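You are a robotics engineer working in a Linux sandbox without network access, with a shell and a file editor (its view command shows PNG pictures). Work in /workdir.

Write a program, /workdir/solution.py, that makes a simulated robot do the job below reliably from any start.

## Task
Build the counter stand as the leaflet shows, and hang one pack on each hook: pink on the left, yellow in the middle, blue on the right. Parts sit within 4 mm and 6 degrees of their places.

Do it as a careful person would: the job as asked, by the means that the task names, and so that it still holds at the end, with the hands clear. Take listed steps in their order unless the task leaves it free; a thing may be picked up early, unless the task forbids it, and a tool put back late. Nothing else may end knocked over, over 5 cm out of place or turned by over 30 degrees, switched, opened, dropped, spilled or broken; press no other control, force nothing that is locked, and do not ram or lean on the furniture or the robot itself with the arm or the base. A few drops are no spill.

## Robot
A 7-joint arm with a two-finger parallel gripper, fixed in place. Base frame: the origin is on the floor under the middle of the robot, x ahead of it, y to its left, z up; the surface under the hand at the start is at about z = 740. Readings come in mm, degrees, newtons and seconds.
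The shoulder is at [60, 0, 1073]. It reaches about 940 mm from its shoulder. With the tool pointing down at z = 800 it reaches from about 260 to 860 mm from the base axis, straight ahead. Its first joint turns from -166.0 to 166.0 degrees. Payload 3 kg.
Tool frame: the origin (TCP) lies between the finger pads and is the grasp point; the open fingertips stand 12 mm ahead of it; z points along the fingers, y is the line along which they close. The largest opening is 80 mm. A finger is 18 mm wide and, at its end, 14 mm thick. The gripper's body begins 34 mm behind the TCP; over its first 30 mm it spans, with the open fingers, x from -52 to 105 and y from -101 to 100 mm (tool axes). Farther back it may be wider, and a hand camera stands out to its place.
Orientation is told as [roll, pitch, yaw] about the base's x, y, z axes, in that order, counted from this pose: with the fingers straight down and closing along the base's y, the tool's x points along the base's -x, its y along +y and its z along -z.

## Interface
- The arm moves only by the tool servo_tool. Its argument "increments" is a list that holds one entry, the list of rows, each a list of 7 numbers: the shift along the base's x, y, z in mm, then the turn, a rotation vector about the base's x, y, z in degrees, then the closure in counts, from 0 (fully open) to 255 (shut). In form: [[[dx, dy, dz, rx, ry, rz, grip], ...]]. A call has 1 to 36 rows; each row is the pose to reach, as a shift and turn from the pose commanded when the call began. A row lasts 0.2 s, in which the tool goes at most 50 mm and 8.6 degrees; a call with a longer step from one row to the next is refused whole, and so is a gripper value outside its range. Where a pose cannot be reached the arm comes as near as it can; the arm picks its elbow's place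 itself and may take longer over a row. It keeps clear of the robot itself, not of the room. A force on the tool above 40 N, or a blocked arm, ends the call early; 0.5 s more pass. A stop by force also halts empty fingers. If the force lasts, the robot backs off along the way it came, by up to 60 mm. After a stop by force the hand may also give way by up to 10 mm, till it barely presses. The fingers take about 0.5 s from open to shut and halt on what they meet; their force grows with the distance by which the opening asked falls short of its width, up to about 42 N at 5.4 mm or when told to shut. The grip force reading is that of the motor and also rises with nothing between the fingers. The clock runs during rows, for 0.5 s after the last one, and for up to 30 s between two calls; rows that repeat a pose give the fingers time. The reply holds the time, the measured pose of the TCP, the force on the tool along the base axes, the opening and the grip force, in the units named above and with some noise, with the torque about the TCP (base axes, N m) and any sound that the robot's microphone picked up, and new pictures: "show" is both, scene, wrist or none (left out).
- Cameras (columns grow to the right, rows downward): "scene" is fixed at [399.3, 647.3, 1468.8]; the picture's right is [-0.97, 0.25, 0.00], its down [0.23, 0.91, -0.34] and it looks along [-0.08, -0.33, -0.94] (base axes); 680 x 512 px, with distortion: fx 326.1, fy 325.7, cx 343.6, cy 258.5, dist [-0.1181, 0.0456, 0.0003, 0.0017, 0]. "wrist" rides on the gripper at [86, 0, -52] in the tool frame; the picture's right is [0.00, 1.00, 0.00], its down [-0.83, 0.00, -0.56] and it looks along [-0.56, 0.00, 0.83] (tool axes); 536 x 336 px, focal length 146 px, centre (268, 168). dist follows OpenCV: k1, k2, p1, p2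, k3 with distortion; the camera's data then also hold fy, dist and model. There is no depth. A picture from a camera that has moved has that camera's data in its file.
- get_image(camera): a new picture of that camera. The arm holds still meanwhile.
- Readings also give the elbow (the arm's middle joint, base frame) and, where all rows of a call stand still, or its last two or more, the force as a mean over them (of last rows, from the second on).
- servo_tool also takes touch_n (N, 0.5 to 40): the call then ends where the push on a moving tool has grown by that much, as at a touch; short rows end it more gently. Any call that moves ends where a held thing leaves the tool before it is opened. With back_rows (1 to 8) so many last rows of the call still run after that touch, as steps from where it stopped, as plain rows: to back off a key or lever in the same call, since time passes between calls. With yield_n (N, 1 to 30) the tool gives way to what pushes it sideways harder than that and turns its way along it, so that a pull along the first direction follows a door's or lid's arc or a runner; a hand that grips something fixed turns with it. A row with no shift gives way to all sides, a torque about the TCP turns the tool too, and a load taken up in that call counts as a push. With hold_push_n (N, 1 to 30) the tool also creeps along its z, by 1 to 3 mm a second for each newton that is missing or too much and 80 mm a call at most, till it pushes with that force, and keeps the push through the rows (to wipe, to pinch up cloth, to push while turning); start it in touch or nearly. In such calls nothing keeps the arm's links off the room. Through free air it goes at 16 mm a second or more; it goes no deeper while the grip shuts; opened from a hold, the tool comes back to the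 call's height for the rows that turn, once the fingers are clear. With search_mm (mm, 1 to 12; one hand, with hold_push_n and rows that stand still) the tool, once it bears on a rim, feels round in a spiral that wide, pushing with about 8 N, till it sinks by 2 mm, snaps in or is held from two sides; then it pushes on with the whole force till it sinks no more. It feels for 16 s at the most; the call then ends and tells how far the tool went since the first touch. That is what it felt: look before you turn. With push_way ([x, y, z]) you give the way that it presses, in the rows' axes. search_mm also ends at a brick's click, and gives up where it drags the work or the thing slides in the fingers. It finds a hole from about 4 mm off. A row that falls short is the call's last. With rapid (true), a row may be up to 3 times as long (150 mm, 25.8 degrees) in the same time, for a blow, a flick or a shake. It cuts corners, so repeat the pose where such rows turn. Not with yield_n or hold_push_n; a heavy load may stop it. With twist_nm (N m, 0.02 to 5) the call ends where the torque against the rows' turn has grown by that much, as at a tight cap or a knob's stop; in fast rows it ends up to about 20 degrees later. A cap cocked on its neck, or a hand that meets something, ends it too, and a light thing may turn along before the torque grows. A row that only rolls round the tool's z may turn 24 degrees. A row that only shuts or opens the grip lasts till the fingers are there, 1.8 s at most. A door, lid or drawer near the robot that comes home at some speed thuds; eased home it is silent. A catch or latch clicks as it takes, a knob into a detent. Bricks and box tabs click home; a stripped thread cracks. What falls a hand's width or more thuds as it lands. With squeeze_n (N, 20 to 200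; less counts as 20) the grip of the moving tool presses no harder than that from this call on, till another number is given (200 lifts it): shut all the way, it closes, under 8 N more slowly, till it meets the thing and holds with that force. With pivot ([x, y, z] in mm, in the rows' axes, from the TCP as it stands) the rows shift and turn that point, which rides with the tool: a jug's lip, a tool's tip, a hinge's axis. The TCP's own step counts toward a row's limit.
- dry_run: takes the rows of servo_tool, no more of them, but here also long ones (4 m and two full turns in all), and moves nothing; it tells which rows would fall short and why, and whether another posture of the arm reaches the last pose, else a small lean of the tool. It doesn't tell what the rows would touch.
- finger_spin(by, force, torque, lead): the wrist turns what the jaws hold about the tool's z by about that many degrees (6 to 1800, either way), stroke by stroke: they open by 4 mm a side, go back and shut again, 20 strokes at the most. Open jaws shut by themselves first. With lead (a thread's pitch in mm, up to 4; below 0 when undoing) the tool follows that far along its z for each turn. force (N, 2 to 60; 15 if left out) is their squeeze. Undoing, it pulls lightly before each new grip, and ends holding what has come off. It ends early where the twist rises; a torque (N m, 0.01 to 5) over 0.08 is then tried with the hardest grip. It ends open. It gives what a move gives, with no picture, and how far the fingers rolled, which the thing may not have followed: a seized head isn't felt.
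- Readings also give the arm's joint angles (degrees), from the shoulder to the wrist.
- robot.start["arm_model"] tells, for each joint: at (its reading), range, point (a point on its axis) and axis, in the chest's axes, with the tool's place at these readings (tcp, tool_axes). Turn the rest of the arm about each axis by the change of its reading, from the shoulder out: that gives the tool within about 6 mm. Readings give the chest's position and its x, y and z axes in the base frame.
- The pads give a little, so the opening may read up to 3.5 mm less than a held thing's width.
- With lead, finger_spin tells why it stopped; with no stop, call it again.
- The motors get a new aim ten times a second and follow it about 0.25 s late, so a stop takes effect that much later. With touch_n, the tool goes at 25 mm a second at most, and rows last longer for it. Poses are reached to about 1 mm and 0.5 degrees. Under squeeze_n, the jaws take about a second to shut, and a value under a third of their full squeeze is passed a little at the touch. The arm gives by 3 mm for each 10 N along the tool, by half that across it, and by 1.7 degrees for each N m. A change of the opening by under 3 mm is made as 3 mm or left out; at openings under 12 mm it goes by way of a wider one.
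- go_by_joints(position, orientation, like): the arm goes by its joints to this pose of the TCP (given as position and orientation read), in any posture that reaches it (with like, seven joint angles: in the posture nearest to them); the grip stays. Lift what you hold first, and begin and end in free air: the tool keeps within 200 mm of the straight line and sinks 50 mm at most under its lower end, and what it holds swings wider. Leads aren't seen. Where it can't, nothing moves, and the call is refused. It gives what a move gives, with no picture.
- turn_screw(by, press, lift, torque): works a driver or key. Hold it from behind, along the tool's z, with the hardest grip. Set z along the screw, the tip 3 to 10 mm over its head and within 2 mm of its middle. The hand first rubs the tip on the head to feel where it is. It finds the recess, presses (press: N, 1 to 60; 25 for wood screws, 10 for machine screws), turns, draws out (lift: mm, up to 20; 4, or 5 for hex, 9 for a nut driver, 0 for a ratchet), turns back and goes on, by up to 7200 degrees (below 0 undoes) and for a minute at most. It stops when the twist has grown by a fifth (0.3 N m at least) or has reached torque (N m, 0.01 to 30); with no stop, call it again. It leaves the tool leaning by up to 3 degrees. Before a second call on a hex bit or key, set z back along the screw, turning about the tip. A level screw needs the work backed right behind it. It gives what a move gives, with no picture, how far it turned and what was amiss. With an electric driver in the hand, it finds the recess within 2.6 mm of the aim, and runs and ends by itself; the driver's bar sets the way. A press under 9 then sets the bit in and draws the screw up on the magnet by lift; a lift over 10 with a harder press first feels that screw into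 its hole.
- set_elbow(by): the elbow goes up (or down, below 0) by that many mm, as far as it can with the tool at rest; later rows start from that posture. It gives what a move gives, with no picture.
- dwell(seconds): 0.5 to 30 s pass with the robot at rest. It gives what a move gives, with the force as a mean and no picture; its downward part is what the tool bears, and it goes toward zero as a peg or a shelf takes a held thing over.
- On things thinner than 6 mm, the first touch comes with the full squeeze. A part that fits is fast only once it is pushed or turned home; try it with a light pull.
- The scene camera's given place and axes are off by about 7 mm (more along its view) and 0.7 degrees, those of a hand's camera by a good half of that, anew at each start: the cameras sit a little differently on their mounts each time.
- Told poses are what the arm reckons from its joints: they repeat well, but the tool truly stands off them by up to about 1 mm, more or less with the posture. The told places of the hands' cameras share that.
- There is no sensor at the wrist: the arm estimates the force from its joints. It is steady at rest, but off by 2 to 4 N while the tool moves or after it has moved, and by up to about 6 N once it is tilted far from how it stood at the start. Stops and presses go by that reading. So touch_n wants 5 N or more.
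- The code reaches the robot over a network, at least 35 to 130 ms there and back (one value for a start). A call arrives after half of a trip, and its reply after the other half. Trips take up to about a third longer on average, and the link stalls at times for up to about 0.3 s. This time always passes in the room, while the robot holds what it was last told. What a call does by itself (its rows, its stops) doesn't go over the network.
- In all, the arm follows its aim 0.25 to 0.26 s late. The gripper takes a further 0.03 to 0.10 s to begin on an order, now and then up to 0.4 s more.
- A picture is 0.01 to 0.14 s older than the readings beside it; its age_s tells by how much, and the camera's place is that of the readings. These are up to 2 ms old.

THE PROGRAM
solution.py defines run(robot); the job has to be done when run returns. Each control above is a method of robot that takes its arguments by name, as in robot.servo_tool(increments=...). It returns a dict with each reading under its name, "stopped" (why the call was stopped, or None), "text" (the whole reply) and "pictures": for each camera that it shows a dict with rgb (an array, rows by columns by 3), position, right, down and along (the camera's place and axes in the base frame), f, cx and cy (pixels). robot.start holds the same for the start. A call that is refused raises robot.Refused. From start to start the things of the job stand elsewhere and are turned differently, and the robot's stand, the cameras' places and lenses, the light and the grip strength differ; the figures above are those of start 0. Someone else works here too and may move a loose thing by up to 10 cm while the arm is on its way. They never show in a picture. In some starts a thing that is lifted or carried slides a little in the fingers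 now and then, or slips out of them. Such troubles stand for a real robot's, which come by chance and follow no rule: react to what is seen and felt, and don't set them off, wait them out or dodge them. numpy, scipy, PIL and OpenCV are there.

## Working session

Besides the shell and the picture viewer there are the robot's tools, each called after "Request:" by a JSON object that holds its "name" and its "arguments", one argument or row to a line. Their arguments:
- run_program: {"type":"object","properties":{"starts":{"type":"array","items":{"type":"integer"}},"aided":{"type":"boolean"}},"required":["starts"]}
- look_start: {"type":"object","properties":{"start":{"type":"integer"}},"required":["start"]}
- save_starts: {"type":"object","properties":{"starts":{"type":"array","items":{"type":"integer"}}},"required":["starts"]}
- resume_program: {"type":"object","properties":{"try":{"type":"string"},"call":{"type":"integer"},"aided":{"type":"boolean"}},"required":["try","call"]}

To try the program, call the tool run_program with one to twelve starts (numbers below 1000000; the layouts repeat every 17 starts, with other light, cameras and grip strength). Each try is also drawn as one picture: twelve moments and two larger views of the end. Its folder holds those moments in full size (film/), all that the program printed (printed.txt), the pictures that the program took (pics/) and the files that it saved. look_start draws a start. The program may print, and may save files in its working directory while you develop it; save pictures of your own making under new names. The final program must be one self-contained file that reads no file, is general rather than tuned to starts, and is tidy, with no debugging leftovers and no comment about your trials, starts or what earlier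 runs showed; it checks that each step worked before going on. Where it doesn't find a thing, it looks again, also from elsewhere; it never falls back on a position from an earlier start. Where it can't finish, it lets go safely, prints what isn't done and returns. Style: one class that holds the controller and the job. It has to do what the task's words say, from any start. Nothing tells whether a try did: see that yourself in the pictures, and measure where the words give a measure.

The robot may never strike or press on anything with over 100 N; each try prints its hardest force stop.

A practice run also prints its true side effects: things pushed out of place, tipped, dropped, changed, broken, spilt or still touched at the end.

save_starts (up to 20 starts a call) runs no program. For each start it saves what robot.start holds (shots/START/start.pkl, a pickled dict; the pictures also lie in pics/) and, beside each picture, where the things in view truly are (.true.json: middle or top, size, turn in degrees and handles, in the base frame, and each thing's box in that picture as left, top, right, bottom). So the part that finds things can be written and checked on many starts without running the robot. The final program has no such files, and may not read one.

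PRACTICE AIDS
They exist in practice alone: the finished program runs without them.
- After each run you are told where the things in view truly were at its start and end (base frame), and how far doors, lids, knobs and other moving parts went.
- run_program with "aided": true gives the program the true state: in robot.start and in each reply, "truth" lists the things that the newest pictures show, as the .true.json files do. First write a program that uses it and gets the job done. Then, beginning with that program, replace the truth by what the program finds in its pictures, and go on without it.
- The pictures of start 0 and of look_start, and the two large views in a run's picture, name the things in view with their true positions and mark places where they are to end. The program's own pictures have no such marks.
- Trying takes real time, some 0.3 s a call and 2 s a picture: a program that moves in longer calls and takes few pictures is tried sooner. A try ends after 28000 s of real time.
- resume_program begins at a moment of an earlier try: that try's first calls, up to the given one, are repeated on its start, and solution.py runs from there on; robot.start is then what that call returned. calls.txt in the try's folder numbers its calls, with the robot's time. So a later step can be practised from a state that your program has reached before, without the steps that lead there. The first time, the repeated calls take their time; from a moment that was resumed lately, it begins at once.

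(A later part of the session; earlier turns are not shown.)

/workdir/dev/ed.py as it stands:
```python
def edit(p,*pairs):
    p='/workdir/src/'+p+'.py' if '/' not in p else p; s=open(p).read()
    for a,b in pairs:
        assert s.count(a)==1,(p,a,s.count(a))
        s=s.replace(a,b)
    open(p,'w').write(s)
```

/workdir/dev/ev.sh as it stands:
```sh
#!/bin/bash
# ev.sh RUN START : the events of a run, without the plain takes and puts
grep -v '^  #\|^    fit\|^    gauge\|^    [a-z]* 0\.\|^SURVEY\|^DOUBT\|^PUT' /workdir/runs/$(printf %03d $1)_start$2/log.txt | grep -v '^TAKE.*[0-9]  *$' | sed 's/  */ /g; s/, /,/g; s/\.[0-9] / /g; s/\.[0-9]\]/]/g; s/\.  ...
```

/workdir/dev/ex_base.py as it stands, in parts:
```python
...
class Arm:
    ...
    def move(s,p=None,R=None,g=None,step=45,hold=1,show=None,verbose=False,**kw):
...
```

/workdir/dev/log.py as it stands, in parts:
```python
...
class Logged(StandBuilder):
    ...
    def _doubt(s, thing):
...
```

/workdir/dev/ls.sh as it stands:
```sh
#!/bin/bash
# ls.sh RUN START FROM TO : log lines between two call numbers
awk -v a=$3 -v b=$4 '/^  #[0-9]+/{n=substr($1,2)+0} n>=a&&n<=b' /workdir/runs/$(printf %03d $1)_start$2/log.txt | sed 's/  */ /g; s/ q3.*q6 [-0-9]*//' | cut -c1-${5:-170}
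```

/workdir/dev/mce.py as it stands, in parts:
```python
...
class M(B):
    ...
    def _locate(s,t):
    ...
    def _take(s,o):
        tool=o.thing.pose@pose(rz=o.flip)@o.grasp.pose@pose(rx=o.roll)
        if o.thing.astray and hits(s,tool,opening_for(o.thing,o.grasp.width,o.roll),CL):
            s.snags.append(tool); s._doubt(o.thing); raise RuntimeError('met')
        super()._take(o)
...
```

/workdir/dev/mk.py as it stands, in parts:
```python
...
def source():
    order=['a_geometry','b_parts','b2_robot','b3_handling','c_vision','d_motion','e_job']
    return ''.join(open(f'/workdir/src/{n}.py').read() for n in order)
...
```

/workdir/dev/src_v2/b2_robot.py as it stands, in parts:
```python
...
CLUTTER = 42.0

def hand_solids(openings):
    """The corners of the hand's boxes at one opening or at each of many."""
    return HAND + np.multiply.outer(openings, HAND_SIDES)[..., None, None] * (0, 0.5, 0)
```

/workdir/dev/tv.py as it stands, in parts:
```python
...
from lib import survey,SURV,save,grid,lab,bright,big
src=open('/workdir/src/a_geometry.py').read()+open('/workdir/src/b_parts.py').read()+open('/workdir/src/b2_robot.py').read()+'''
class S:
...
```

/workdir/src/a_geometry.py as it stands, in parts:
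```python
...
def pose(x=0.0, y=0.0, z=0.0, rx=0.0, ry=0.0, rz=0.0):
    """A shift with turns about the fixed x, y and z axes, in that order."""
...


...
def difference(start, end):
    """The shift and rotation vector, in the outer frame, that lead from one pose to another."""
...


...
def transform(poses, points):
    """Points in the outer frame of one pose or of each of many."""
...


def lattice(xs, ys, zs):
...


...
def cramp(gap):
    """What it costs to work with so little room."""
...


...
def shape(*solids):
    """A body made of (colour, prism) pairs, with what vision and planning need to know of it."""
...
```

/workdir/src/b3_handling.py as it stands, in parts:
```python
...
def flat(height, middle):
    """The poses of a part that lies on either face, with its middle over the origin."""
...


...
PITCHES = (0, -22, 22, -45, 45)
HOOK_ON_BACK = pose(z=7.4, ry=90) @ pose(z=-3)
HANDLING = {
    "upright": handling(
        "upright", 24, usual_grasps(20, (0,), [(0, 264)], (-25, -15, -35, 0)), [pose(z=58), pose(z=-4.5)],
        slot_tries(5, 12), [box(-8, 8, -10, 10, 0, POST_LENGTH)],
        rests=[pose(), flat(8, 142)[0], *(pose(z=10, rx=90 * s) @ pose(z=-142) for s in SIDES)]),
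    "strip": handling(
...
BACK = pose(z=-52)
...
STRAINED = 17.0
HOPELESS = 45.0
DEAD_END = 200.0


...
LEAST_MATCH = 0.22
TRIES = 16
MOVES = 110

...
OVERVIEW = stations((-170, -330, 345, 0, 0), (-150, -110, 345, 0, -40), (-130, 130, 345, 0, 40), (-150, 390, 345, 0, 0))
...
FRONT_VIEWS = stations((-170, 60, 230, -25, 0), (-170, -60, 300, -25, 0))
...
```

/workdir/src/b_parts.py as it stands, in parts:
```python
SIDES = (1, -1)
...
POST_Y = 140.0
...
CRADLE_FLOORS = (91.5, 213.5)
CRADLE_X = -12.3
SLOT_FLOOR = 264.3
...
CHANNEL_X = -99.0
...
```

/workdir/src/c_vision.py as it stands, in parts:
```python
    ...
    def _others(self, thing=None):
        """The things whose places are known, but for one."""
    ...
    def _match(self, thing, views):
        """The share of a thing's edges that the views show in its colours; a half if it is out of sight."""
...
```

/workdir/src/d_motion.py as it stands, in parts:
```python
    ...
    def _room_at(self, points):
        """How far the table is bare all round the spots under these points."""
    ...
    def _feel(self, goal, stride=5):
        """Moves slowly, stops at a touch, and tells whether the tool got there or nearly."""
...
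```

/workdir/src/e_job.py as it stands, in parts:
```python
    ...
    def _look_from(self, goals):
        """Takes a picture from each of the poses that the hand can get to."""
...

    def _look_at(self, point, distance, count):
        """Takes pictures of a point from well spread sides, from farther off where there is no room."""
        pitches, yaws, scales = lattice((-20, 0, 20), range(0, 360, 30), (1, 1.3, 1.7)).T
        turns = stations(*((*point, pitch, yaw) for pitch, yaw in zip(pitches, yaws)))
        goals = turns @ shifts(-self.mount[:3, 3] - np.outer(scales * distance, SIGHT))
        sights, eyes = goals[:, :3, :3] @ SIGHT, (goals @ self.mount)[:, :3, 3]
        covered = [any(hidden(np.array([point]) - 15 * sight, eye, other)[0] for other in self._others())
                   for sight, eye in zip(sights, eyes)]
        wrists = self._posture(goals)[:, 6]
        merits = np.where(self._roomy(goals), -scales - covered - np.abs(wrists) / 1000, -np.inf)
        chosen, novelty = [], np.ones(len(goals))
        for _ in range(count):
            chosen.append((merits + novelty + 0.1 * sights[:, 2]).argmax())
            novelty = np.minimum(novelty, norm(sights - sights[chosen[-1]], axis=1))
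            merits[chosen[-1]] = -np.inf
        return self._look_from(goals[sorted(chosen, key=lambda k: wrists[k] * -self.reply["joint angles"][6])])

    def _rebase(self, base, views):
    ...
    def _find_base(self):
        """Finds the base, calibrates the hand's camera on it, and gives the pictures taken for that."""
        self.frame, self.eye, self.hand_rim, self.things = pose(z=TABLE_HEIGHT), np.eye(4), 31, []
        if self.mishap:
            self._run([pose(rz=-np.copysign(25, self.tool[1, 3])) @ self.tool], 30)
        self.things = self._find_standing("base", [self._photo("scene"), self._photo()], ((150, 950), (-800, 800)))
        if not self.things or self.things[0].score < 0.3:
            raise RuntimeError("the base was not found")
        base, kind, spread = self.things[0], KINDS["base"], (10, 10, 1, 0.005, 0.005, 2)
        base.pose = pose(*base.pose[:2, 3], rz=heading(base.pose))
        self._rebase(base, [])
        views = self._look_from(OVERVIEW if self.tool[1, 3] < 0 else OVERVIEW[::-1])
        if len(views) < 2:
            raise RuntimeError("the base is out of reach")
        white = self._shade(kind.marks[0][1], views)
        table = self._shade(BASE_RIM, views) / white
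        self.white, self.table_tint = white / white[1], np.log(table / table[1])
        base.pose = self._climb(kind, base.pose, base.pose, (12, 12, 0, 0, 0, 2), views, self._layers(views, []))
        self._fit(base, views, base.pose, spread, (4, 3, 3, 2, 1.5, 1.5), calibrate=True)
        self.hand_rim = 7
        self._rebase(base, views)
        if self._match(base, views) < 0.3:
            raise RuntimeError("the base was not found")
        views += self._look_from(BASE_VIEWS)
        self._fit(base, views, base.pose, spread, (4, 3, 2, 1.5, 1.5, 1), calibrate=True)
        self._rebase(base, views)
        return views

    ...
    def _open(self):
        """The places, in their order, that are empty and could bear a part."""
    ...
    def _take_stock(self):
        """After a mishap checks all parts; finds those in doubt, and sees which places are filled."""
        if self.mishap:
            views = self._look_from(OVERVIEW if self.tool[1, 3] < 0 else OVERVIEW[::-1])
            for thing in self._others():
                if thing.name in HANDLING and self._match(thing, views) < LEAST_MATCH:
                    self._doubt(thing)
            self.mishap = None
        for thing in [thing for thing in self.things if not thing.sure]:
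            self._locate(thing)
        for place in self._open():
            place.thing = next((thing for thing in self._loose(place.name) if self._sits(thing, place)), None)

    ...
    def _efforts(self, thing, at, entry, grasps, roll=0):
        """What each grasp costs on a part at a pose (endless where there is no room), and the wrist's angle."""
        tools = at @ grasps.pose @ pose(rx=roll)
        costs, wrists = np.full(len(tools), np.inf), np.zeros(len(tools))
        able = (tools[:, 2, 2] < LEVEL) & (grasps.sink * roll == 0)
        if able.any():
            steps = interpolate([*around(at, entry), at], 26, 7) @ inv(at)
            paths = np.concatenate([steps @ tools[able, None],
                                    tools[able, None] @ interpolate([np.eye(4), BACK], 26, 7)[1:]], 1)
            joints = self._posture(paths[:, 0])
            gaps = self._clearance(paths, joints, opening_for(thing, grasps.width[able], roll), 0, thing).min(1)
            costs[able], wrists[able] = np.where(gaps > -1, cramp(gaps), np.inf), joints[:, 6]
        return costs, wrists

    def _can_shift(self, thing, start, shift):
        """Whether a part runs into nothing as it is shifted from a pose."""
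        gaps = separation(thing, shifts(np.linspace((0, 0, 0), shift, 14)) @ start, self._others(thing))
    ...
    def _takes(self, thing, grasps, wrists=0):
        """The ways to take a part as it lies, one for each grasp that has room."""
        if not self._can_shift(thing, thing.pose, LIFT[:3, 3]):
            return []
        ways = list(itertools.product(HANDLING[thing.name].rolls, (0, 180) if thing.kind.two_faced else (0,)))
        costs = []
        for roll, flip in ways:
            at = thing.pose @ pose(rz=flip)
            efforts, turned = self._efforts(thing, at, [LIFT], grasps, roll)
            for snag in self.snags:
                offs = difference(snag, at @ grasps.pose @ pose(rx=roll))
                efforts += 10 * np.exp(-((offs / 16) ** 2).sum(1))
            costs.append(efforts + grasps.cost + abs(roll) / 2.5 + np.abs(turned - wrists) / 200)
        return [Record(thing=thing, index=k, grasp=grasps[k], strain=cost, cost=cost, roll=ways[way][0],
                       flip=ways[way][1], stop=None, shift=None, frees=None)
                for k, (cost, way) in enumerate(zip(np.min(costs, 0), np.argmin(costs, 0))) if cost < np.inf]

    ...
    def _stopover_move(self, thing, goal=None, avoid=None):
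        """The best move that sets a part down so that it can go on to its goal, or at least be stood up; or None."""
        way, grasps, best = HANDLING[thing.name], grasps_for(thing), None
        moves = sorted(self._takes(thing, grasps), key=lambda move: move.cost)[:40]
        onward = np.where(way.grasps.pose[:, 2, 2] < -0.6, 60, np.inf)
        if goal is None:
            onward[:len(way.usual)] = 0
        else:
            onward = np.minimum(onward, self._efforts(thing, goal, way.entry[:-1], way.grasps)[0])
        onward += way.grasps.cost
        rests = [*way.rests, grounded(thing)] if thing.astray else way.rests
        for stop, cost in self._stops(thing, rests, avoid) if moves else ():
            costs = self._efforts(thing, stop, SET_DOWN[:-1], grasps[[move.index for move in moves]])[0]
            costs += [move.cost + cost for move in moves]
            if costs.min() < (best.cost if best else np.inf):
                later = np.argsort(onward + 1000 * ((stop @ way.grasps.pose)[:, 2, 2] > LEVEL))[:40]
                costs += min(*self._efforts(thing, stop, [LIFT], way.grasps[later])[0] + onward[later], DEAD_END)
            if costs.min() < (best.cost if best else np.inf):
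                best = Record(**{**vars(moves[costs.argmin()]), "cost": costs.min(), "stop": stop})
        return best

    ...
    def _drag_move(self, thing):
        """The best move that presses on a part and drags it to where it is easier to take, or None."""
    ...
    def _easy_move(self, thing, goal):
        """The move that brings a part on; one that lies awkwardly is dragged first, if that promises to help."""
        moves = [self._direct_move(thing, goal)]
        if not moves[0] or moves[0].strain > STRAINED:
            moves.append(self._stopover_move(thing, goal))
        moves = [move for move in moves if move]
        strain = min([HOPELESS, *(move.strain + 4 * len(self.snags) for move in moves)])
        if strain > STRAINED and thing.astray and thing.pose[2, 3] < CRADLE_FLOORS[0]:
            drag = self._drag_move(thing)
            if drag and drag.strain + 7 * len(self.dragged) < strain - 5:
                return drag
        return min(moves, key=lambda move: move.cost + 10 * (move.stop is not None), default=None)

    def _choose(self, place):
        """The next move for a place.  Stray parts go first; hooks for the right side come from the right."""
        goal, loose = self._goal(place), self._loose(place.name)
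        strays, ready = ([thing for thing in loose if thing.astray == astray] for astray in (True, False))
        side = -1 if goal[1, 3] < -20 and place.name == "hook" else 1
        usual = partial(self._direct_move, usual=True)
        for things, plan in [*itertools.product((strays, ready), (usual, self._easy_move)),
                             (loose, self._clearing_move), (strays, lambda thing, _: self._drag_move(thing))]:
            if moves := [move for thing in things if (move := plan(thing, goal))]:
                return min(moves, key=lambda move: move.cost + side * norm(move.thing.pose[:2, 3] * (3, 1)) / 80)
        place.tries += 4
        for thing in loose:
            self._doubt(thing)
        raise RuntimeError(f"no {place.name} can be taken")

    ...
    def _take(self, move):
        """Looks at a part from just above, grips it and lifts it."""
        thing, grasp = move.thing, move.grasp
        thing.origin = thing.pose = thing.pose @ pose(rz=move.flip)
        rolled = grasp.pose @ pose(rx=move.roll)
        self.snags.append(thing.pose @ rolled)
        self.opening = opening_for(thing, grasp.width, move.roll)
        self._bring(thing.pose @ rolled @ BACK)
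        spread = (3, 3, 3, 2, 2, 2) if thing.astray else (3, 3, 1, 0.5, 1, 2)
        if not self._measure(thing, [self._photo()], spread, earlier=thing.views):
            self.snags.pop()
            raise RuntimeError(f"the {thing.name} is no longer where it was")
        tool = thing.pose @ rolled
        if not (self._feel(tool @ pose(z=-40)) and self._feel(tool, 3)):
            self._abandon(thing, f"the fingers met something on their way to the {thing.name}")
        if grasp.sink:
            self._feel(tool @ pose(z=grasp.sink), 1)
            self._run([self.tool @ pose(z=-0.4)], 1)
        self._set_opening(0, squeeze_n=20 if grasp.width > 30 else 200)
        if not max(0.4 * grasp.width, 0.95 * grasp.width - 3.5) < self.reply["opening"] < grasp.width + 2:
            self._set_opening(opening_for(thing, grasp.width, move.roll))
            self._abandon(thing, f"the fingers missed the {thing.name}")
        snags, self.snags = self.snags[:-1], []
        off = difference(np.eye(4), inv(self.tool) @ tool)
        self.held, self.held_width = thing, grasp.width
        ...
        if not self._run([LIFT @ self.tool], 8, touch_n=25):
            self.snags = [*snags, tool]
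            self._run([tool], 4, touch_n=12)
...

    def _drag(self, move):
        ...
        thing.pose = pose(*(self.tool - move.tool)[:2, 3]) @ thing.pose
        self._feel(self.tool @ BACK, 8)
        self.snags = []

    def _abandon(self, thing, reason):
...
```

```bash
cd /workdir/dev; ./ev.sh 18 0 150 | grep -v '^ search\|^LOCATE' | tail -n +91; echo; ./ls.sh 18 4 325 348 200; ./ls.sh 18 4 28 40 220
```

```text
real 2543 cpu 476

 #325 697s move [ 142.6 -240.4 141.7 -0.2 -19.8 30. ] F [0.7, 1.0, -1.4] op 0.0
 #326 photo
 #327 700s move [ 143. -211.4 142.3 0.2 -20.3 -30.1] F [-0.2, 2.1, -0.7] op 0.0
 #328 701s set_elbow [ 142.5 -211.4 142.1 0.1 -20.3 -30. ] F [-0.2, 0.0, -2.3] op 0.0 out of reach, approached as far as the arm can: row 1
 #329 photo
 #330 704s move [ 165.8 -197.2 142. 0.2 -19.8 -90.1] F [-1.6, 1.5, -1.1] op 0.0
 #331 705s set_elbow [ 165.9 -197.4 141.7 0.1 -19.9 -90. ] F [-1.9, 1.2, -2.1] op 0.0 out of reach, approached as far as the arm can: row 1
 #332 photo
 search upright 4 0.77 [34, -175, 9, -90, -1, -113] | truth-est [0.3 0.6 0.3] tilt 90 0.30 [329, -250, 214, -176, 76, 13] 
FOUND upright 0.77 [ 34.5 -175.1 9.1 -90. -0.6 -113.2]
TAKE upright [ 34.5 -175.1 9.1 -90. -0.6 -113.2] tool [ 165.3 -231.1 15.1 -0.6 0. -23.2] w 16.00000000000003 roll 0 cost 13.1 astray
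 #333 723s move [ 165.7 -230.7 67.5 -0.7 0. -23.1] F [0.5, 0.5, -1.7] op 40.0
 #334 photo
 fit upright 0.92 [ 34.5 -175.1 9.1 -90. -0.6 -113.2] moved [-0. 0. 0. 0.1 -0. -0. ] | truth-est [0.3 0.5 0.3] tilt 90
 #335 725s feel [ 165.6 -230.5 54.7 -0.8 -0.1 -23.1] F [-1.6, 0.2, -1.4] op 40.0
 #336 728s feel [ 164.8 -231.2 14.9 -0.4 0.3 -23.1] F [0.9, 0.3, -1.6] op 40.0
 #337 730s move [ 164.8 -231.3 15. -0.4 0.3 -23.1] F [0.5, 0.4, -1.2] op 15.7
 #338 733s feel [ 165. -230.9 66.8 -0.5 0.3 -23.1] F [0.7, 0.2, -3.6] op 15.7
SETDOWN upright [-210. 10. 0. 0. 0. 60.]
 #339 742s move [-115.5 -72.8 362. 55.5 -28.2 75.7] F [0.6, -1.8, -0.8] op 15.7
 #340 746s move [-204.7 7.4 182.2 47.4 -89.6 102.6] F [3.7, -0.8, -0.6] op 15.7
 #341 747s set_elbow [-204.5 7.9 182.2 32.6 -89.7 117.8] F [2.0, 0.4, -0.2] op 15.7 out of reach, approached as far as the arm can: row 1
 #342 photo
 gauge upright 0.85 slide [ 0. -0. -0.3] [ 0.4 0.2 -0. ] | truth-est [-0.4 -0.1 -0.1] tilt 0 
 #343 748s feel [-205.4 7.1 181.8 35.5 -89.8 114.8] F [2.4, 0.5, 0.0] op 15.7
 #344 751s feel [-204.6 7.1 149.5 -31.9 -89.5 -177.7] F [2.3, -0.1, 0.3] op 15.7
 #345 754s feel [-205.4 6.9 141.9 44.5 -89.8 105.9] F [2.8, -1.2, 1.3] op 15.7 stopped in row 11: the force on the tool changed by as much as was asked; the commanded pose now lies on the row's line, 
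 #346 755s move [-205.3 6.9 141.9 44.2 -89.8 106.1] F [2.9, -1.2, 0.9] op 39.7
 #347 758s feel [-160.6 -18.9 142.5 45.7 -89.8 104.6] F [1.6, -0.6, 0.9] op 39.7 heard: thud, thud
DOUBT upright [-210.3 9.4 -0.1 -0.1 0.1 60. ]
LOCATE upright from call 348
 #348 762s move [-92.4 -64.4 408.2 0.1 -20.4 150.2] F [-0.2, -1.8, -1.6] op 39.7
 #28 71s move [ 43.7 -251. 319.1 0.3 -25.1 1.2] F [-0.2, 1.8, -0.3] op 44.2
 #29 photo
 fit upright 0.80 [ 64.9 -249.9 7.8 0. 0. 0.6] moved [ 0. -0.1 0.1 -0. -0. -0.9] | truth-est [ 0.2 0.2 -0.7] tilt 0
 #30 73s feel [ 47.6 -250.3 308. 0.3 -25.1 0.7] F [-0.1, 0.9, 0.7] op 44.2
 #31 76s feel [ 65.3 -249.6 271.8 0. -24.6 0.3] F [0.3, 1.3, -0.8] op 44.2
 #32 78s move [ 65.9 -249.5 271.6 -0.3 -24.7 0.5] F [-1.4, 0.9, -0.7] op 19.8
 #33 79s move [ 65. -250.1 301.3 -0.2 -24.7 0.5] F [1.0, 1.4, -0.2] op 27.8
DROP upright [ 64. -250.9 37.5 -0.2 0. 0.4]
 #34 80s move [ 65. -250.1 301.1 -0.2 -24.7 0.5] F [1.1, 0.9, -0.5] op 27.8
 #35 82s move [ 65.2 -250. 301.2 -0.2 -24.7 0.5] F [1.4, 2.0, -0.7] op 19.8
 #36 83s feel [ 66. -250.5 301.1 -0.3 -24.7 0.5] F [0.2, 1.3, 0.8] op 19.8 stopped in row 4: the force on the tool changed by as much as was asked; the commanded pose now lies on the row's line, as far along as the tool 
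 #37 84s move [ 65.3 -249.8 301.1 -0.3 -24.8 0.5] F [-0.1, 1.4, 0.3] op 43.8
 #38 87s feel [ 43.6 -249.2 348.3 -0.3 -24.8 0.5] F [0.1, 1.4, -2.1] op 43.8
DOUBT upright [ 65. -251.8 37.3 -0.3 0. 0.4]
MISHAP the upright did not come free
 #39 90s move [-170.5 -330.6 344.9 0.3 -0.1 -0. ] F [-0.4, 2.5, 0.7] op 43.8
 #40 photo
```

```bash
cd /workdir/dev; ./ev.sh 18 10 150 | grep -v '^ search\|^LOCATE' | sed -n '9,75p'
```

```text
MISHAP the hook slipped out of the fingers
FOUND hook 0.71 [-184 62 8 88 0 178]
TAKE hook [-184 62 8 88 0 178] tool [-144 46 17 1 0 -1] w 2 roll 0 cost 34 astray
SETDOWN hook [1 137 305 -21 89 99]
FOUND hook 1.00 [1 137 305 40 89 160]
TAKE hook [1 137 305 40 89 160] tool [6 129 345 40 89 160] w 8 roll 0 cost 18 astray
DROP bar [-40 2 266 0 0 0]
MISHAP the bar slipped out of the fingers
FOUND bar 0.84 [-55 2 116 -180 -45 180]
FOUND pink 0.65 [-39 87 3 -3 14 -179]
NOTFOUND yellow 0 [-39 87 3 -3 14 -179]
NOTFOUND blue 0.65 [-39 87 3 -3 14 -179]
TAKE blue [-189 -240 8 0 0 0] tool [-206 -239 54 0 67 179] w 64 roll 0 cost 20 sink 
FOUND blue 0.63 [-62 -86 20 0 -2 0]
SETDOWN pink [33 -140 306 176 -89 -176]
FOUND pink 1.11 [34 -139 306 -172 -88 172]
TAKE pink [34 -139 306 172 88 -7] tool [-58 -161 304 91 0 -89] w 2 roll 0 cost 66 astray
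SETDOWN pink [33 -140 306 176 -89 -176]
FOUND pink 1.12 [34 -138 306 175 -88 -174]
TAKE pink [34 -138 306 -175 88 5] tool [-58 -160 304 91 0 -89] w 2 roll 0 cost 66 astray
SETDOWN pink [33 -140 306 176 -89 -176]
FOUND pink 1.12 [34 -139 306 177 -88 -176]
TAKE pink [34 -139 306 -177 88 3] tool [-58 -161 304 91 0 -89] w 2 roll 0 cost 66 astray
SETDOWN pink [33 -140 306 176 -89 -176]
FOUND pink 1.13 [34 -139 306 173 -88 -172]
TAKE pink [34 -139 306 -173 88 7] tool [-57 -162 304 91 0 -89] w 2 roll 0 cost 66 astray
SETDOWN pink [33 -140 306 176 -89 -176]
FOUND pink 1.12 [34 -140 306 178 -88 -178]
TAKE pink [34 -140 306 -178 88 1] tool [-58 -161 304 91 0 -89] w 2 roll 0 cost 66 astray
SETDOWN pink [33 -140 306 176 -89 -176]
FOUND pink 1.12 [33 -139 306 -178 -88 179]
TAKE pink [33 -139 306 178 88 0] tool [-58 -161 304 91 0 -89] w 2 roll 0 cost 66 astray
SETDOWN pink [33 -140 306 176 -89 -176]
FOUND pink 1.12 [34 -138 306 -179 -88 -179]
TAKE pink [34 -138 306 179 88 0] tool [-57 -161 304 91 0 -88] w 2 roll 0 cost 66 astray
SETDOWN pink [33 -140 306 176 -89 -176]
FOUND pink 1.12 [33 -139 306 171 -88 -171]
TAKE pink [33 -139 306 -171 88 9] tool [-59 -160 304 91 0 -89] w 2 roll 0 cost 66 astray
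SETDOWN pink [33 -140 306 176 -89 -176]
FOUND pink 1.12 [33 -139 306 178 -88 -178]
TAKE pink [33 -139 306 -178 88 1] tool [-59 -161 304 91 0 -89] w 2 roll 0 cost 66 astray
SETDOWN pink [33 -140 306 176 -89 -176]
FOUND pink 1.12 [33 -139 306 176 -88 -176]
TAKE pink [33 -139 306 -176 88 3] tool [-58 -161 304 91 0 -89] w 2 roll 0 cost 66 astray
SETDOWN pink [33 -140 306 176 -89 -176]
FOUND pink 1.12 [33 -139 306 -179 -88 -180]
TAKE pink [33 -139 306 179 88 0] tool [-59 -161 304 91 0 -89] w 2 roll 0 cost 66 astray
SETDOWN pink [33 -140 306 176 -89 -176]
FOUND pink 1.12 [33 -138 306 -175 -88 176]
TAKE pink [33 -138 306 175 88 -3] tool [-58 -161 304 91 0 -89] w 2 roll 0 cost 66 astray
SETDOWN pink [33 -140 306 176 -89 -176]
FOUND pink 1.13 [34 -139 306 -179 -88 -179]
TAKE pink [34 -139 306 179 88 0] tool [-58 -161 304 91 0 -89] w 2 roll 0 cost 66 astray
SETDOWN pink [33 -140 306 176 -89 -176]
FOUND pink 1.14 [34 -139 306 170 -88 -170]
TAKE pink [34 -139 306 -170 88 9] tool [-58 -161 304 91 0 -89] w 2 roll 0 cost 66 astray
SETDOWN pink [33 -140 306 176 -89 -176]
FOUND pink 1.13 [33 -139 306 -178 -88 178]
SETDOWN yellow [28 158 305 -147 -89 178]
FOUND yellow 1 [28 159 306 -159 -88 -169]
TAKE yellow [28 159 306 159 88 10] tool [-40 94 304 91 0 -59] w 2 roll 0 cost 66 astray
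SETDOWN yellow [28 158 305 -147 -89 178]
FOUND yellow 1 [28 159 305 -162 -89 -166]
TAKE yellow [28 159 305 162 89 13] tool [-40 94 304 90 0 -59] w 2 roll 0 cost 66 astray
SETDOWN yellow [28 158 305 -147 -89 178]
FOUND yellow 1 [28 159 306 -148 -89 179]
TAKE yellow [28 159 306 148 89 0] tool [-40 94 305 90 0 -59] w 2 roll 0 cost 66 astray
```

```bash
cd /workdir/dev; grep -B5 'missed the' ../runs/018_start0/log.txt | grep 'move\|feel\|MISHAP' | grep -v 'op 4[56]\|op 80\|op 79' | sed 's/  */ /g; s/ q3.*q6 [-0-9]*//' | cut -c1-130; grep -B3 'met something' ../runs/018_start0/log.txt | grep 'stopped' | sed 's/  */ /g; s/ q3.*//' | head -5;  ./ev.sh 18 10 170 | sed -n '/DROP bar/,/TAKE blue/p' | grep -v LOCATE | head -40
```

```text
 #221 498s move [-269.4 375.8 14.1 3.6 0.5 170.7] F [-0.3, -0.4, -0.4] op 2.5
MISHAP the fingers missed the strip
 #256 579s move [-270.1 368.2 13.1 3.5 -0.3 -5.9] F [0.3, -0.5, 0.8] op 2.5
MISHAP the fingers missed the strip
 #314 722s move [-265.6 351.7 14.1 -2.8 0.1 5.1] F [0.1, 0.3, 2.0] op 2.5
MISHAP the fingers missed the strip
 #1182 2738s move [-199.2 198.2 22.2 0.7 -0.2 8.2] F [-5.1, 3.2, 10.8] op 34.0
MISHAP the fingers missed the header
 #1250 2914s move [-208.7 183.2 19.5 0.2 -0.6 9.1] F [1.0, -0.6, 0.4] op 0.0
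MISHAP the fingers missed the header
 #782 1777s feel [-178.8 204.4 27.6 2.2 0.1 -2.3] F [0.9, -3.1, 6.0] op 79.7
 #821 1870s feel [-179.8 204.9 28.1 -1.8 -0.3 177.6] F [-1.0, -1.2, 0.0] op 79.9
 #884 2022s feel [-163.7 195.9 28.3 1. 0.5 4.5] F [-0.4, -0.2, 1.4] op 79.7
 #919 2111s feel [-164.1 195.7 28. -1.5 0. -175.2] F [1.1, 0.5, -0.8] op 79.7
 #957 2202s feel [-189.1 193.7 18.7 1. -0. 5.1] F [0.5, 0.5, 1.6] op 79.7
DROP bar [-40 2 266 0 0 0]
MISHAP the bar slipped out of the fingers
 search bar 3 0.34 [-52,86,163,-90,7,10] | err [13 -12 -42] tilt 8 0.29 [-52,19,139,-60,12,149] 
 search bar 4 0.82 [-56,3,118,-178,-51,179] | err [0 0 -2] tilt 133 0.35 [-73,53,161,-114,0,144] 
 search bar 4 0.84 [-56,2,117,-180,-45,180] | err [0 0 0] tilt 133 0.34 [-56,-27,158,-76,11,141] 
FOUND bar 0.84 [-55 2 116 -180 -45 180]
 search pink 3 0.69 [-56,85,111,-180,3,-179] | err [1 0 0] tilt 1 0.32 [-3,77,60,-34,-78,25] 
 search pink 4 0.65 [-39,87,3,-3,14,-179] | err [-1 0 18] tilt 1 0.45 [8,112,56,85,-53,-58] 
FOUND pink 0.65 [-39 87 3 -3 14 -179]
 search yellow 3 0.31 [-55,0,111,180,4,180] | err [1 0 0] tilt 1 0.21 [-116,1,70,155,73,152] 
 search yellow 4 0.21 [-49,-1,18,0,3,173] | err [1 0 2] tilt 1 0.06 [-144,-64,206,-138,-12,-115] 
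 search yellow 3 0.28 [-48,-1,21,1,-1,1] | err [0 1 0] tilt 1 0.16 [-24,8,119,-141,2,50] 
 search yellow 3 0.14 [-47,0,20,0,-1,1] | err [-1 0 0] tilt 1 0.11 [-39,-249,288,73,-6,116] 
 search yellow 3 0.37 [-56,-2,111,179,4,-180] | err [2 1 0] tilt 1 0.29 [-33,15,102,173,6,3] 
 search yellow 3 0.11 [69,-80,267,-178,57,17] 0.08 [-48,-1,23,-1,0,0] 
 search yellow 3 0.31 [-48,1,22,2,0,-1] | err [-1 0 -1] tilt 1 0.07 [-1,-204,213,4,-50,163] 
 search yellow 3 0.15 [-129,-241,8,0,-1,-2] | err [-59 0 0] tilt 0 0.15 [-46,-1,23,0,0,0] 
 search yellow 3 0.14 [-282,-377,29,-80,-52,179] 0.11 [-272,-380,64,82,3,94] 
NOTFOUND yellow 0 [-39 87 3 -3 14 -179]
 search blue 3 0.26 [-50,-86,111,-180,2,-179] | err [0 0 0] tilt 1 0.06 [-46,41,263,50,1,176] 
 search blue 4 0.31 [-47,-86,21,0,1,-179] | err [0 0 0] tilt 1 0.13 [-58,-56,156,36,11,161] 
 search blue 3 0.55 [-23,-175,83,52,-29,-152] | err [18 -2 47] tilt 1 0.52 [-48,-86,23,0,0,-1] 
 search blue 4 0.37 [-47,-87,22,0,2,-179] | err [0 0 -1] tilt 1 0.12 [-32,-100,219,3,7,-10] 
 search blue 3 0.38 [-45,-87,22,-1,-1,3] | err [-2 0 -1] tilt 1 0.21 [22,360,66,-61,-52,82] 
 search blue 3 0.40 [-58,-89,96,-177,-10,1] | err [1 0 14] tilt 1 0.17 [37,-38,37,-87,1,101] 
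 search blue 3 0.49 [-45,-85,25,0,-2,1] | err [-2 0 -4] tilt 1 0.07 [1,-105,253,-132,-5,-87] 
 search blue 3 0.32 [-45,-87,24,0,3,-179] | err [-1 1 -4] tilt 1 0.17 [-73,-91,87,-2,15,114] 
 search blue 3 0.15 [-131,-320,8,0,0,0] | err [-57 0 0] tilt 0 0.12 [-23,-175,83,52,-29,-152] 
 search blue 3 0.04 [-47,-86,24,0,2,1] | err [-3 0 -3] tilt 1 0.01 [-23,-176,83,52,-31,-153] 
NOTFOUND blue 0.65 [-39 87 3 -3 14 -179]
TAKE blue [-189 -240 8 0 0 0] tool [-206 -239 54 0 67 179] w 64 roll 0 cost 20 sink 
```

```bash
cd /workdir/dev; for s in 3 11 12; do echo "== $s"; ./ev.sh 18 $s 150 | grep -v '^ search\|^LOCATE'; done
```

```text
== 3
DROP bar [-117 290 265 0 -14 89]
MISHAP the bar slipped out of the fingers
FOUND bar 0.82 [-115 175 6 3 -88 -91]
TAKE bar [-115 175 6 -3 88 88] tool [-160 184 19 -1 45 -179] w 21 roll 0 cost 15 astray
NOWAY [-89 -69 279 0 -8 0] [-197 182 55 -1 45 -179]
NOWAY [-149 0 400 0 0 0] [-197 182 55 -1 45 -179]
MISHAP there is no free way
DRAG bar [-115 175 6 -3 88 88] tool [-136 190 24 0 15 -60] by [20 0] strain 12 cost -3.6
FOUND bar 0.82 [-97 176 6 0 86 91]
TAKE bar [-97 176 6 0 -86 -88] tool [-142 185 19 -5 44 178] w 21 roll -6 cost 17 astray
NOWAY [-142 184 71 1 44 178] [-52 47 267 -90 0 45]
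NOWAY [-142 184 71 1 44 178] [-150 0 400 0 0 0]
HEADER middle [-4 0 303 0 -1 0] 5 0.71
real 854 cpu 113
== 11
DROP upright [35 -107 72 0 1 0]
MISHAP the upright slipped out of the fingers
FOUND upright 0.83 [64 -127 7 -179 89 179]
TAKE upright [64 -127 7 -179 89 179] tool [206 -130 16 0 0 0] w 20 roll 0 cost 16 astray
SETDOWN upright [-210 10 0 0 0 150]
FOUND upright 0.65 [-210 10 0 0 0 149]
TAKE upright [-210 10 0 0 0 149] tool [-209 10 263 0 -25 149] w 20 roll 0 cost 0 astray
DROP upright [1 -141 107 0 0 0]
MISHAP the upright slipped out of the fingers
FOUND upright 0.61 [9 -166 14 -4 0 0]
TAKE upright [9 -166 14 -4 0 0] tool [10 -145 277 -4 -24 2] w 20 roll 0 cost 0 astray
SETDOWN header [180 -140 0 0 0 30]
NOWAY [-79 385 113 0 0 0] [180 -140 95 0 0 120]
NOWAY [-149 0 400 0 0 0] [180 -140 95 0 0 120]
MISHAP there is no free way
SETDOWN header [-180 10 0 0 0 0]
FOUND header 0.59 [-180 9 0 0 0 0]
FOUND strip 1.11 [-88 357 8 0 0 -87]
TAKE strip [-88 357 8 0 0 -87] tool [-58 359 39 0 0 -177] w 3 roll 0 cost 0 astray
DROP bar [-75 236 58 0 -2 89]
MISHAP the bar slipped out of the fingers
FOUND bar 0.96 [-74 235 7 0 0 90]
TAKE bar [-74 235 7 0 0 90] tool [-74 235 22 0 0 180] w 8 roll 0 cost 0 astray
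DROP bar [-165 61 374 0 0 22]
MISHAP the bar slipped out of the fingers
FOUND header 0.90 [-179 9 1 -159 -89 159]
FOUND bar 0.80 [-163 65 8 -66 89 -76]
TAKE bar [-163 65 8 -66 89 -76] tool [-132 176 20 0 45 79] w 21 roll 6 cost 31 astray
TAKE header [-179 9 1 159 89 -20] tool [-213 -100 16 0 0 -90] w 67 roll 0 cost 24 sink astray
SETDOWN header [28 -123 299 -164 -89 -165]
FOUND header 1.13 [27 -121 299 -138 -89 168]
TAKE header [27 -121 299 138 89 -11] tool [-35 -123 299 90 0 -60] w 3 roll 0 cost 1 astray
HEADER middle [-1 1 302 0 1 0] 5 0.85
real 1590 cpu 251
== 12
MISHAP the bar is no longer where it was
FOUND bar 0.86 [108 11 0 0 -2 0]
DROP upright [64 -249 58 0 0 2]
MISHAP the upright slipped out of the fingers
FOUND upright 0.80 [65 -250 8 0 0 0]
TAKE upright [65 -250 8 0 0 0] tool [64 -249 272 0 -25 0] w 20 roll 0 cost 0 astray
DROP upright [65 -328 59 0 0 0]
MISHAP the upright slipped out of the fingers
FOUND upright 0.82 [65 -330 8 0 0 0]
TAKE upright [65 -330 8 0 0 0] tool [64 -330 272 0 -25 0] w 20 roll 0 cost 0 astray
DROP strip [-166 0 96 0 0 0]
MISHAP the strip slipped out of the fingers
FOUND strip 1.02 [-161 15 1 -179 -87 -174]
TAKE strip [-161 15 1 179 87 5] tool [-178 13 15 0 0 -84] w 34 roll 0 cost 18 sink astray
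SETDOWN strip [1 122 299 122 89 -147]
FOUND strip 1.15 [0 122 299 143 89 -126]
TAKE strip [0 122 299 -143 -89 53] tool [-29 153 299 -90 0 0] w 3 roll 0 cost 0 astray
TAKE bar [108 11 0 0 -2 0] tool [106 -10 24 2 12 -89] w 8 roll 0 cost 3 astray
NOWAY [107 -10 75 2 12 -89] [-37 -19 158 0 12 -90]
NOWAY [107 -10 75 2 12 -89] [-150 0 400 0 0 0]
DROP blue [-165 -202 129 0 0 0]
MISHAP the blue slipped out of the fingers
FOUND blue 0.55 [-170 -232 8 1 8 -179]
TAKE blue [-170 -232 8 -1 -8 0] tool [-184 -209 99 -8 7 89] w 2 roll 0 cost 25 astray
MISHAP the fingers met something on their way to the blue
FOUND blue 0.64 [-169 -229 8 0 -9 0]
DRAG blue [-169 -229 8 0 -9 0] tool [-167 -229 77 0 -15 0] by [0 130] strain 0 cost 0.6
FOUND blue 0.91 [-139 -187 13 92 73 -103]
TAKE blue [-139 -187 13 -92 -73 76] tool [-208 -163 20 1 45 164] w 64 roll 0 cost 32 sink astray
SETDOWN blue [0 102 305 33 -90 -123]
FOUND blue 1.12 [1 102 305 154 -89 115]
TAKE blue [1 102 305 -154 89 -64] tool [-20 195 304 90 0 -179] w 2 roll 0 cost 8 astray
HEADER middle [-1 1 301 0 1 0] 5 0.71
real 1469 cpu 179
```

```bash
cd /workdir/dev; ./py <<'E'
from ed import edit
edit('b3_handling',('''        rests=[pose(), flat(8, 142)[0], *(pose(z=10, rx=90 * s) @ pose(z=-142) for s in SIDES)]),''','''        rests=POST_LYING, perches=POST_LYING),'''),
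('''HOOK_ON_BACK = pose(z=7.4, ry=90) @ pose(z=-3)
''','''HOOK_ON_BACK = pose(z=7.4, ry=90) @ pose(z=-3)
POST_LYING = [flat(8, 142)[0], *(pose(z=10, rx=90 * s) @ pose(z=-142) for s in SIDES)]
'''),('TRIES = 16\nMOVES = 110','TRIES = 24\nMOVES = 130'))
edit('e_job',
('''        return self._look_from(goals[sorted(chosen, key=lambda k: wrists[k] * -self.reply["joint angles"][6])])
''','''        views = self._look_from(goals[sorted(chosen, key=lambda k: wrists[k] * -self.reply["joint angles"][6])])
        among_packs = CHANNEL_X < point[0] < CRADLE_X and abs(point[1]) < POST_Y and 50 < point[2] < SLOT_FLOOR
        return views + self._look_from(FRONT_VIEWS) if among_packs else views
'''),
('''        """After a mishap checks all parts; finds those in doubt, and sees which places are filled."""
        if self.mishap:
            views = self._look_from(OVERVIEW if self.tool[1, 3] < 0 else OVERVIEW[::-1])
            for thing in self._others():
                if thing.name in HANDLING and self._match(thing, views) < LEAST_MATCH:
                    self._doubt(thing)
            self.mishap = None
        for thing in [thing for thing in self.things if not thing.sure]:
            self._locate(thing)
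        for place in self._open():
''','''        """Finds the parts in doubt, checks all others after a mishap, and sees which places are filled."""
        for thing in [thing for thing in self.things if not thing.sure]:
            self._locate(thing)
        if self.mishap:
            views = self._overview() + self._look_from(FRONT_VIEWS)
            for thing in self._others():
                if thing.name in HANDLING and self._match(thing, views) < LEAST_MATCH:
                    self._doubt(thing)
            self.mishap = None
            return self._take_stock()
        for place in self._open():
'''),
('''        views = self._look_from(OVERVIEW if self.tool[1, 3] < 0 else OVERVIEW[::-1])
        if len(views) < 2:''','''        views = self._overview()
        if len(views) < 2:'''),
('''    def _look_at(self, point, distance, count):''','''    def _overview(self):
        return self._look_from(OVERVIEW if self.tool[1, 3] < 0 else OVERVIEW[::-1])

    def _look_at(self, point, distance, count):'''),
('''            costs[able], wrists[able] = np.where(gaps > -1, cramp(gaps), np.inf), joints[:, 6]
        return costs, wrists
''','''            costs[able], wrists[able] = np.where(gaps > -1, cramp(gaps), np.inf), joints[:, 6]
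        bare = self._room_at(fingertips(tools, grasps.width)) > 0
        uneven = (bare[:, 0] != bare[:, 1]) & (grasps.sink > 0) & (tools[:, 2, 3] < CLUTTER)
        return costs + 14 * uneven, wrists
'''),
('''            for snag in self.snags:
                offs = difference(snag, at @ grasps.pose @ pose(rx=roll))
                efforts += 10 * np.exp(-((offs / 16) ** 2).sum(1))
''','''            tools = at @ grasps.pose @ pose(rx=roll)
            for tool, width in self.snags:
                tips = norm(fingertips(tools, grasps.width)[:, None] - fingertips(tool, width)[:, None], axis=3)
                offs = np.c_[tips.min(2) / 26, (tools - tool)[:, :3, 2] * 2]
                efforts += 14 * np.exp(-(offs ** 2).sum(1))
'''),
('''        """The best move that sets a part down so that it can go on to its goal, or at least be stood up; or None."""''',
 '''        """The best move that sets a part down so that it can go on to a goal, or just aside; or None."""'''),
('''        onward = np.where(way.grasps.pose[:, 2, 2] < -0.6, 60, np.inf)
        if goal is None:
            onward[:len(way.usual)] = 0
        else:
            onward = np.minimum(onward, self._efforts(thing, goal, way.entry[:-1], way.grasps)[0])
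        onward += way.grasps.cost
''','''        if goal is None:
            onward, dead_end = np.where(way.grasps.pose[:, 2, 2] < -0.6, 60, np.inf), 200
            onward[:len(way.usual)] = 0
        else:
            onward, dead_end = self._efforts(thing, goal, way.entry[:-1], way.grasps)[0], np.inf
        onward += way.grasps.cost
'''),('onward[later], DEAD_END)','onward[later], dead_end)'),
('''        moves = [move for move in moves if move]
        strain = min([HOPELESS, *(move.strain + 4 * len(self.snags) for move in moves)])
        if strain > STRAINED and thing.astray and thing.pose[2, 3] < CRADLE_FLOORS[0]:
''','''        fallen = thing.astray and thing.pose[2, 3] < CRADLE_FLOORS[0]
        if fallen and not any(moves) and self._room_at(transform(thing.pose, thing.shape.points)).min() < 20:
            moves.append(self._stopover_move(thing))
        moves = [move for move in moves if move]
        strain = min([HOPELESS, *(move.strain + 4 * len(self.snags) for move in moves)])
        if fallen and strain > STRAINED:
'''),
('''        for things, plan in [*itertools.product((strays, ready), (usual, self._easy_move)),
                             (loose, self._clearing_move), (strays, lambda thing, _: self._drag_move(thing))]:''',
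'''        for things, plan in [*itertools.product((strays, ready), (usual, self._easy_move)), (loose, self._clearing_move),
                             (strays, lambda thing, _: self._stopover_move(thing) or self._drag_move(thing))]:'''),
('self.snags.append(thing.pose @ rolled)','self.snags.append((thing.pose @ rolled, grasp.width))'),
('''        snags, self.snags = self.snags[:-1], []''','''        snags, self.snags = self.snags, []'''),
('self.snags = [*snags, tool]','self.snags = snags'),
('''        self._feel(self.tool @ BACK, 8)
        self.snags = []
''','''        self._feel(self.tool @ BACK, 8)
'''))
edit('b3_handling',('DEAD_END = 200.0\n',''))
edit('b2_robot',('''def hand_solids(openings):''','''def fingertips(tools, widths):
    """Where the two fingers end as they come down on a part of some width."""
    return transform(tools, np.multiply.outer(widths / 2 + 10, lattice(0, SIDES, 0)) + (0, 0, 12))


def hand_solids(openings):'''))
edit('/workdir/dev/mce.py',('s.snags.append(tool)','s.snags.append((tool,o.grasp.width))'))
E
cat gd.py | cut -c1-220 | head -30; cat mc.py | cut -c1-250; cat resume.py x1.py | cut -c1-220
```

```text
"""data set of first gauges: (builder, view, thing, nominal grip, true slide)"""
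from off import *
def nums(s): return [float(x) for x in re.findall(r'-?\d+\.?\d*',s)]
def restore(b,st):
    for k in ('frame','eye','mount','white','table_tint','hand_rim','opening','grip','held_width'): setattr(b,k,st[k])
    b.room=st['room'].astype(float); b.things=[]; b.snags=list(st['snags'])
    for name,P,sure,astray,holder in st['things']:
        th=new_thing(name,P.copy(),body=HOLDERS[holder] if holder else None); th.sure,th.astray=sure,astray; b.things.append(th)
    for p,i in zip(b.places,st['placed']): p.thing=None if i is None else b.things[i]
    b.held=None if st['held'] is None else b.things[st['held']]
def samples(run,start):
    d='/workdir/runs/%03d_start%d/'%(run,start); t=tape(run,start); S=pickle.load(open(d+'states.pkl','rb')); L=open(d+'log.txt').read().split('\n')
    n=0; cur=None
    for i,l in enumerate(L):
        m=re.match(r'  #(\d+)',l)
        if m: n=int(m.group(1))
        if l.startswith('TAKE'): cur=dict(name=l.split()[1],fit=None,close=None,key=max(k for k in S if isinstance(k,int) and k<=n+1) if n>30 else min(k for k in S if isinstance(k,int)),astray='astray' in l)
        elif cur and l.startswith('    fit') and cur['fit'] is None: cur['fit']=pose(*nums(l[l.index('['):l.index(']')]))
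        elif cur and m and cur['close'] is None and t[n][0]=='servo_tool' and t[n][1]['increments'][0][-1][6]==255: cur['close']=n
        elif cur and l.startswith('MISHAP'): cur=None
        elif cur and l.startswith('    gauge'):
            b=Off(t); restore(b,S[cur['key']]); b.reply=t[cur['close']][2]; T=b.tool
            G=inv(T)@cur['fit']; yaxis=G[:3,:3].T[:,1]; k=np.abs(yaxis).argmax(); a=G[:3,k]*np.sign(yaxis[k])
            G=from_twist(np.r_[0,0,0,np.degrees(np.cross(a,(0,1,0)))])@G
            th=min((x for x in b.things if x.name==cur['name']),key=lambda x:norm(middle_of(x)[:3,3]-(cur['fit']@shifts(x.shape.middle))[:3,3]))
            c0=np.zeros(3) if k==0 or cur['name']!='x' else 0
            G[1,3]-=transform(G,np.array([[0,0,th.shape.middle[2]]]))[0,1]
            slide=None; tr0=t[cur['close']][2].get('truth')
            if tr0 and cur['name'] not in('strip','header'):
                c=(b.frame@cur['fit']@shifts(th.shape.middle))[:3,3]; p0=min((x['centre'] for x in tr0),key=lambda p:norm(p-c)); R0=b._tool_in_robot(b.reply)
"""mc.py make N SEED: drops along the nominal carries -> /tmp/drops_SEED.pkl"""
from fake import *
import phys, warnings; warnings.simplefilter('ignore')
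def clutter():
    B=[(-234,84,222,400,0,8),(-207,-116,-440,-200,0,8),(-30,10,-448,-200,0,8),(38,88,-360,-222,0,8)]
    B+=[(x-9,x+9,y+s*g-2,y+s*g+2,8,20) for x in(-172,24) for y,g in((240,6.5),(287,6.5),(335,4),(385,4)) for s in(1,-1)]
    return [new_thing('clutter',np.eye(4),body=block(*b)) for b in B]
CL=clutter()
def snap(b): return dict(things=[(t.name,t.pose.copy(),next((n for n in HOLDERS if HOLDERS[n] is t.shape),None),t.astray) for t in b.things],placed=[next((k for k,t in enumerate(b.things) if t is p.thing),None) for p in b.places],held=next(k for k,t 
def load(i,st):
    b=make(i); b._survey(); b.things=[]
    for n,P,h,a in st['things']: b.things.append(new_thing(n,P.copy(),body=HOLDERS[h] if h else None)); b.things[-1].astray=a
    for p,k in zip(b.places,st['placed']): p.thing=None if k is None else b.things[k]
    b.reply=b.robot.r=st['reply']; return b,b.things[st['held']]
def carries(i):
    b=make(i); out=[]; servo=b._servo
    def spy(poses,**o):
        held=b.held; T0=b.tool; servo(poses,**o)
        if held and len(poses)>3 and (not out or out[-1][0] is not held or 'touch_n' not in o):
            if not out or out[-1][0] is not held: out.append((held,[]))
            st=snap(b); prev=T0
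            for T in poses: out[-1][1].append((st,T@b.grip,(T-prev)[:3,3]*(1 if 'touch_n' in o else 5),2 if 'touch_n' in o else 1)); prev=T
    b._servo=spy; b.build(); return [c for _,c in out]
if __name__=='__main__':
    rng=np.random.default_rng(int(sys.argv[2])); out=[]
    for i in rng.choice([0,1,3,4,7,10,5,2,12,15],int(sys.argv[1]),replace=False):
        for c in carries(int(i)):
            for _ in range(2):
                w=np.array([x[3] for x in c],float); st,P,v,_=c[rng.choice(len(c),p=w/w.sum())]
                b,t=load(int(i),st); t.pose=P; t0=time.time()
                E=phys.drop(t,[x for x in b.things if x is not t]+CL,v+rng.normal(0,25,3),rng.normal(0,1.5,3)*(1 if t.shape.size.max()<100 else 0.3))
                out.append((int(i),st,P,E)); print(i,t.name,show(P)[:3].round(),show(E).round(),'%.1fs'%(time.time()-t0),flush=True)
        pickle.dump(out,open('/tmp/drops_%s.pkl'%sys.argv[2],'wb'))
# ---- development: goes on from the state of an earlier try
def resumed(robot, run, call):
    T = pickle.load(open(f'/workdir/runs/{run}/tape.pkl', 'rb')); S = pickle.load(open(f'/workdir/runs/{run}/states.pkl', 'rb'))
    st = S[max(k for k in S if isinstance(k, int) and k <= call + 1)]
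    tape = Tape(robot); tape.states = {}; tape.events = []; now = robot.start; tape.start = T[0][2]; tape.tape = [T[0]]
    b = Builder(tape); tape.b = b
    b.reply = now if 'position' in now else next(r for n, k, r in T[call::-1] if 'position' in r)
    for k in ('frame', 'eye', 'mount', 'white', 'table_tint', 'hand_rim', 'opening', 'grip', 'held_width'): setattr(b, k, st[k])
    b.room = st['room'].astype(float); b.snags = list(st['snags'])
    for name, P, sure, astray, holder in st['things']:
        th = new_thing(name, P.copy(), body=HOLDERS[holder] if holder else None); th.sure, th.astray = sure, astray; b.things.append(th)
    for p, i in zip(b.places, st['placed']): p.thing = None if i is None else b.things[i]
    return tape, b
def run(robot):
    tape, b = resumed(robot, RUN, CALL); t = time.time()
    try: play(b)
    except Exception:
        note(traceback.format_exc()); print(traceback.format_exc()[-300:])
    note('real %.0f cpu %.0f' % (time.time() - t, time.process_time())); print(LOG[-1], 'calls', len(tape.tape), *tape.events[:8])
    open('log.txt', 'w').write('\n'.join(LOG) + '\n'); pickle.dump(tape.tape, open('tape.pkl', 'wb')); pickle.dump(tape.states, open('states.pkl', 'wb'))
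RUN, CALL = '016_start0', 145
def play(b):
    def strip(): return next(t for t in b.things if t.name == 'strip')
    def drag(shift, yaw, pitch, push):
        t = strip(); b.opening = 0.0
        c = middle_of(t)[:3, 3] + (0, 0, 1.5)
        tool = pose(*c) @ pose(rz=yaw) @ pose(ry=pitch) @ DOWN @ pose(x=9 * np.sign(pitch), z=-12)
        b._bring(tool @ BACK); b._feel(pose(z=8) @ tool); b._feel(pose(z=-8) @ tool, 1)
        end = pose(*shift) @ b.tool
        note('DRAG', b._run([end], 4, hold_push_n=push, push_way=[0, 0, -1]))
        b._run([pose(z=40) @ b.tool], 8); b._doubt(t); b._take_stock()
    drag((-45, 0, 0), 0, 0, 6)
    drag((0, -40, 0), 0, 25, 6)
    drag((0, 40, 0), 90, -45, 8)
    drag((90, 0, 0), 0, 0, 6)
```

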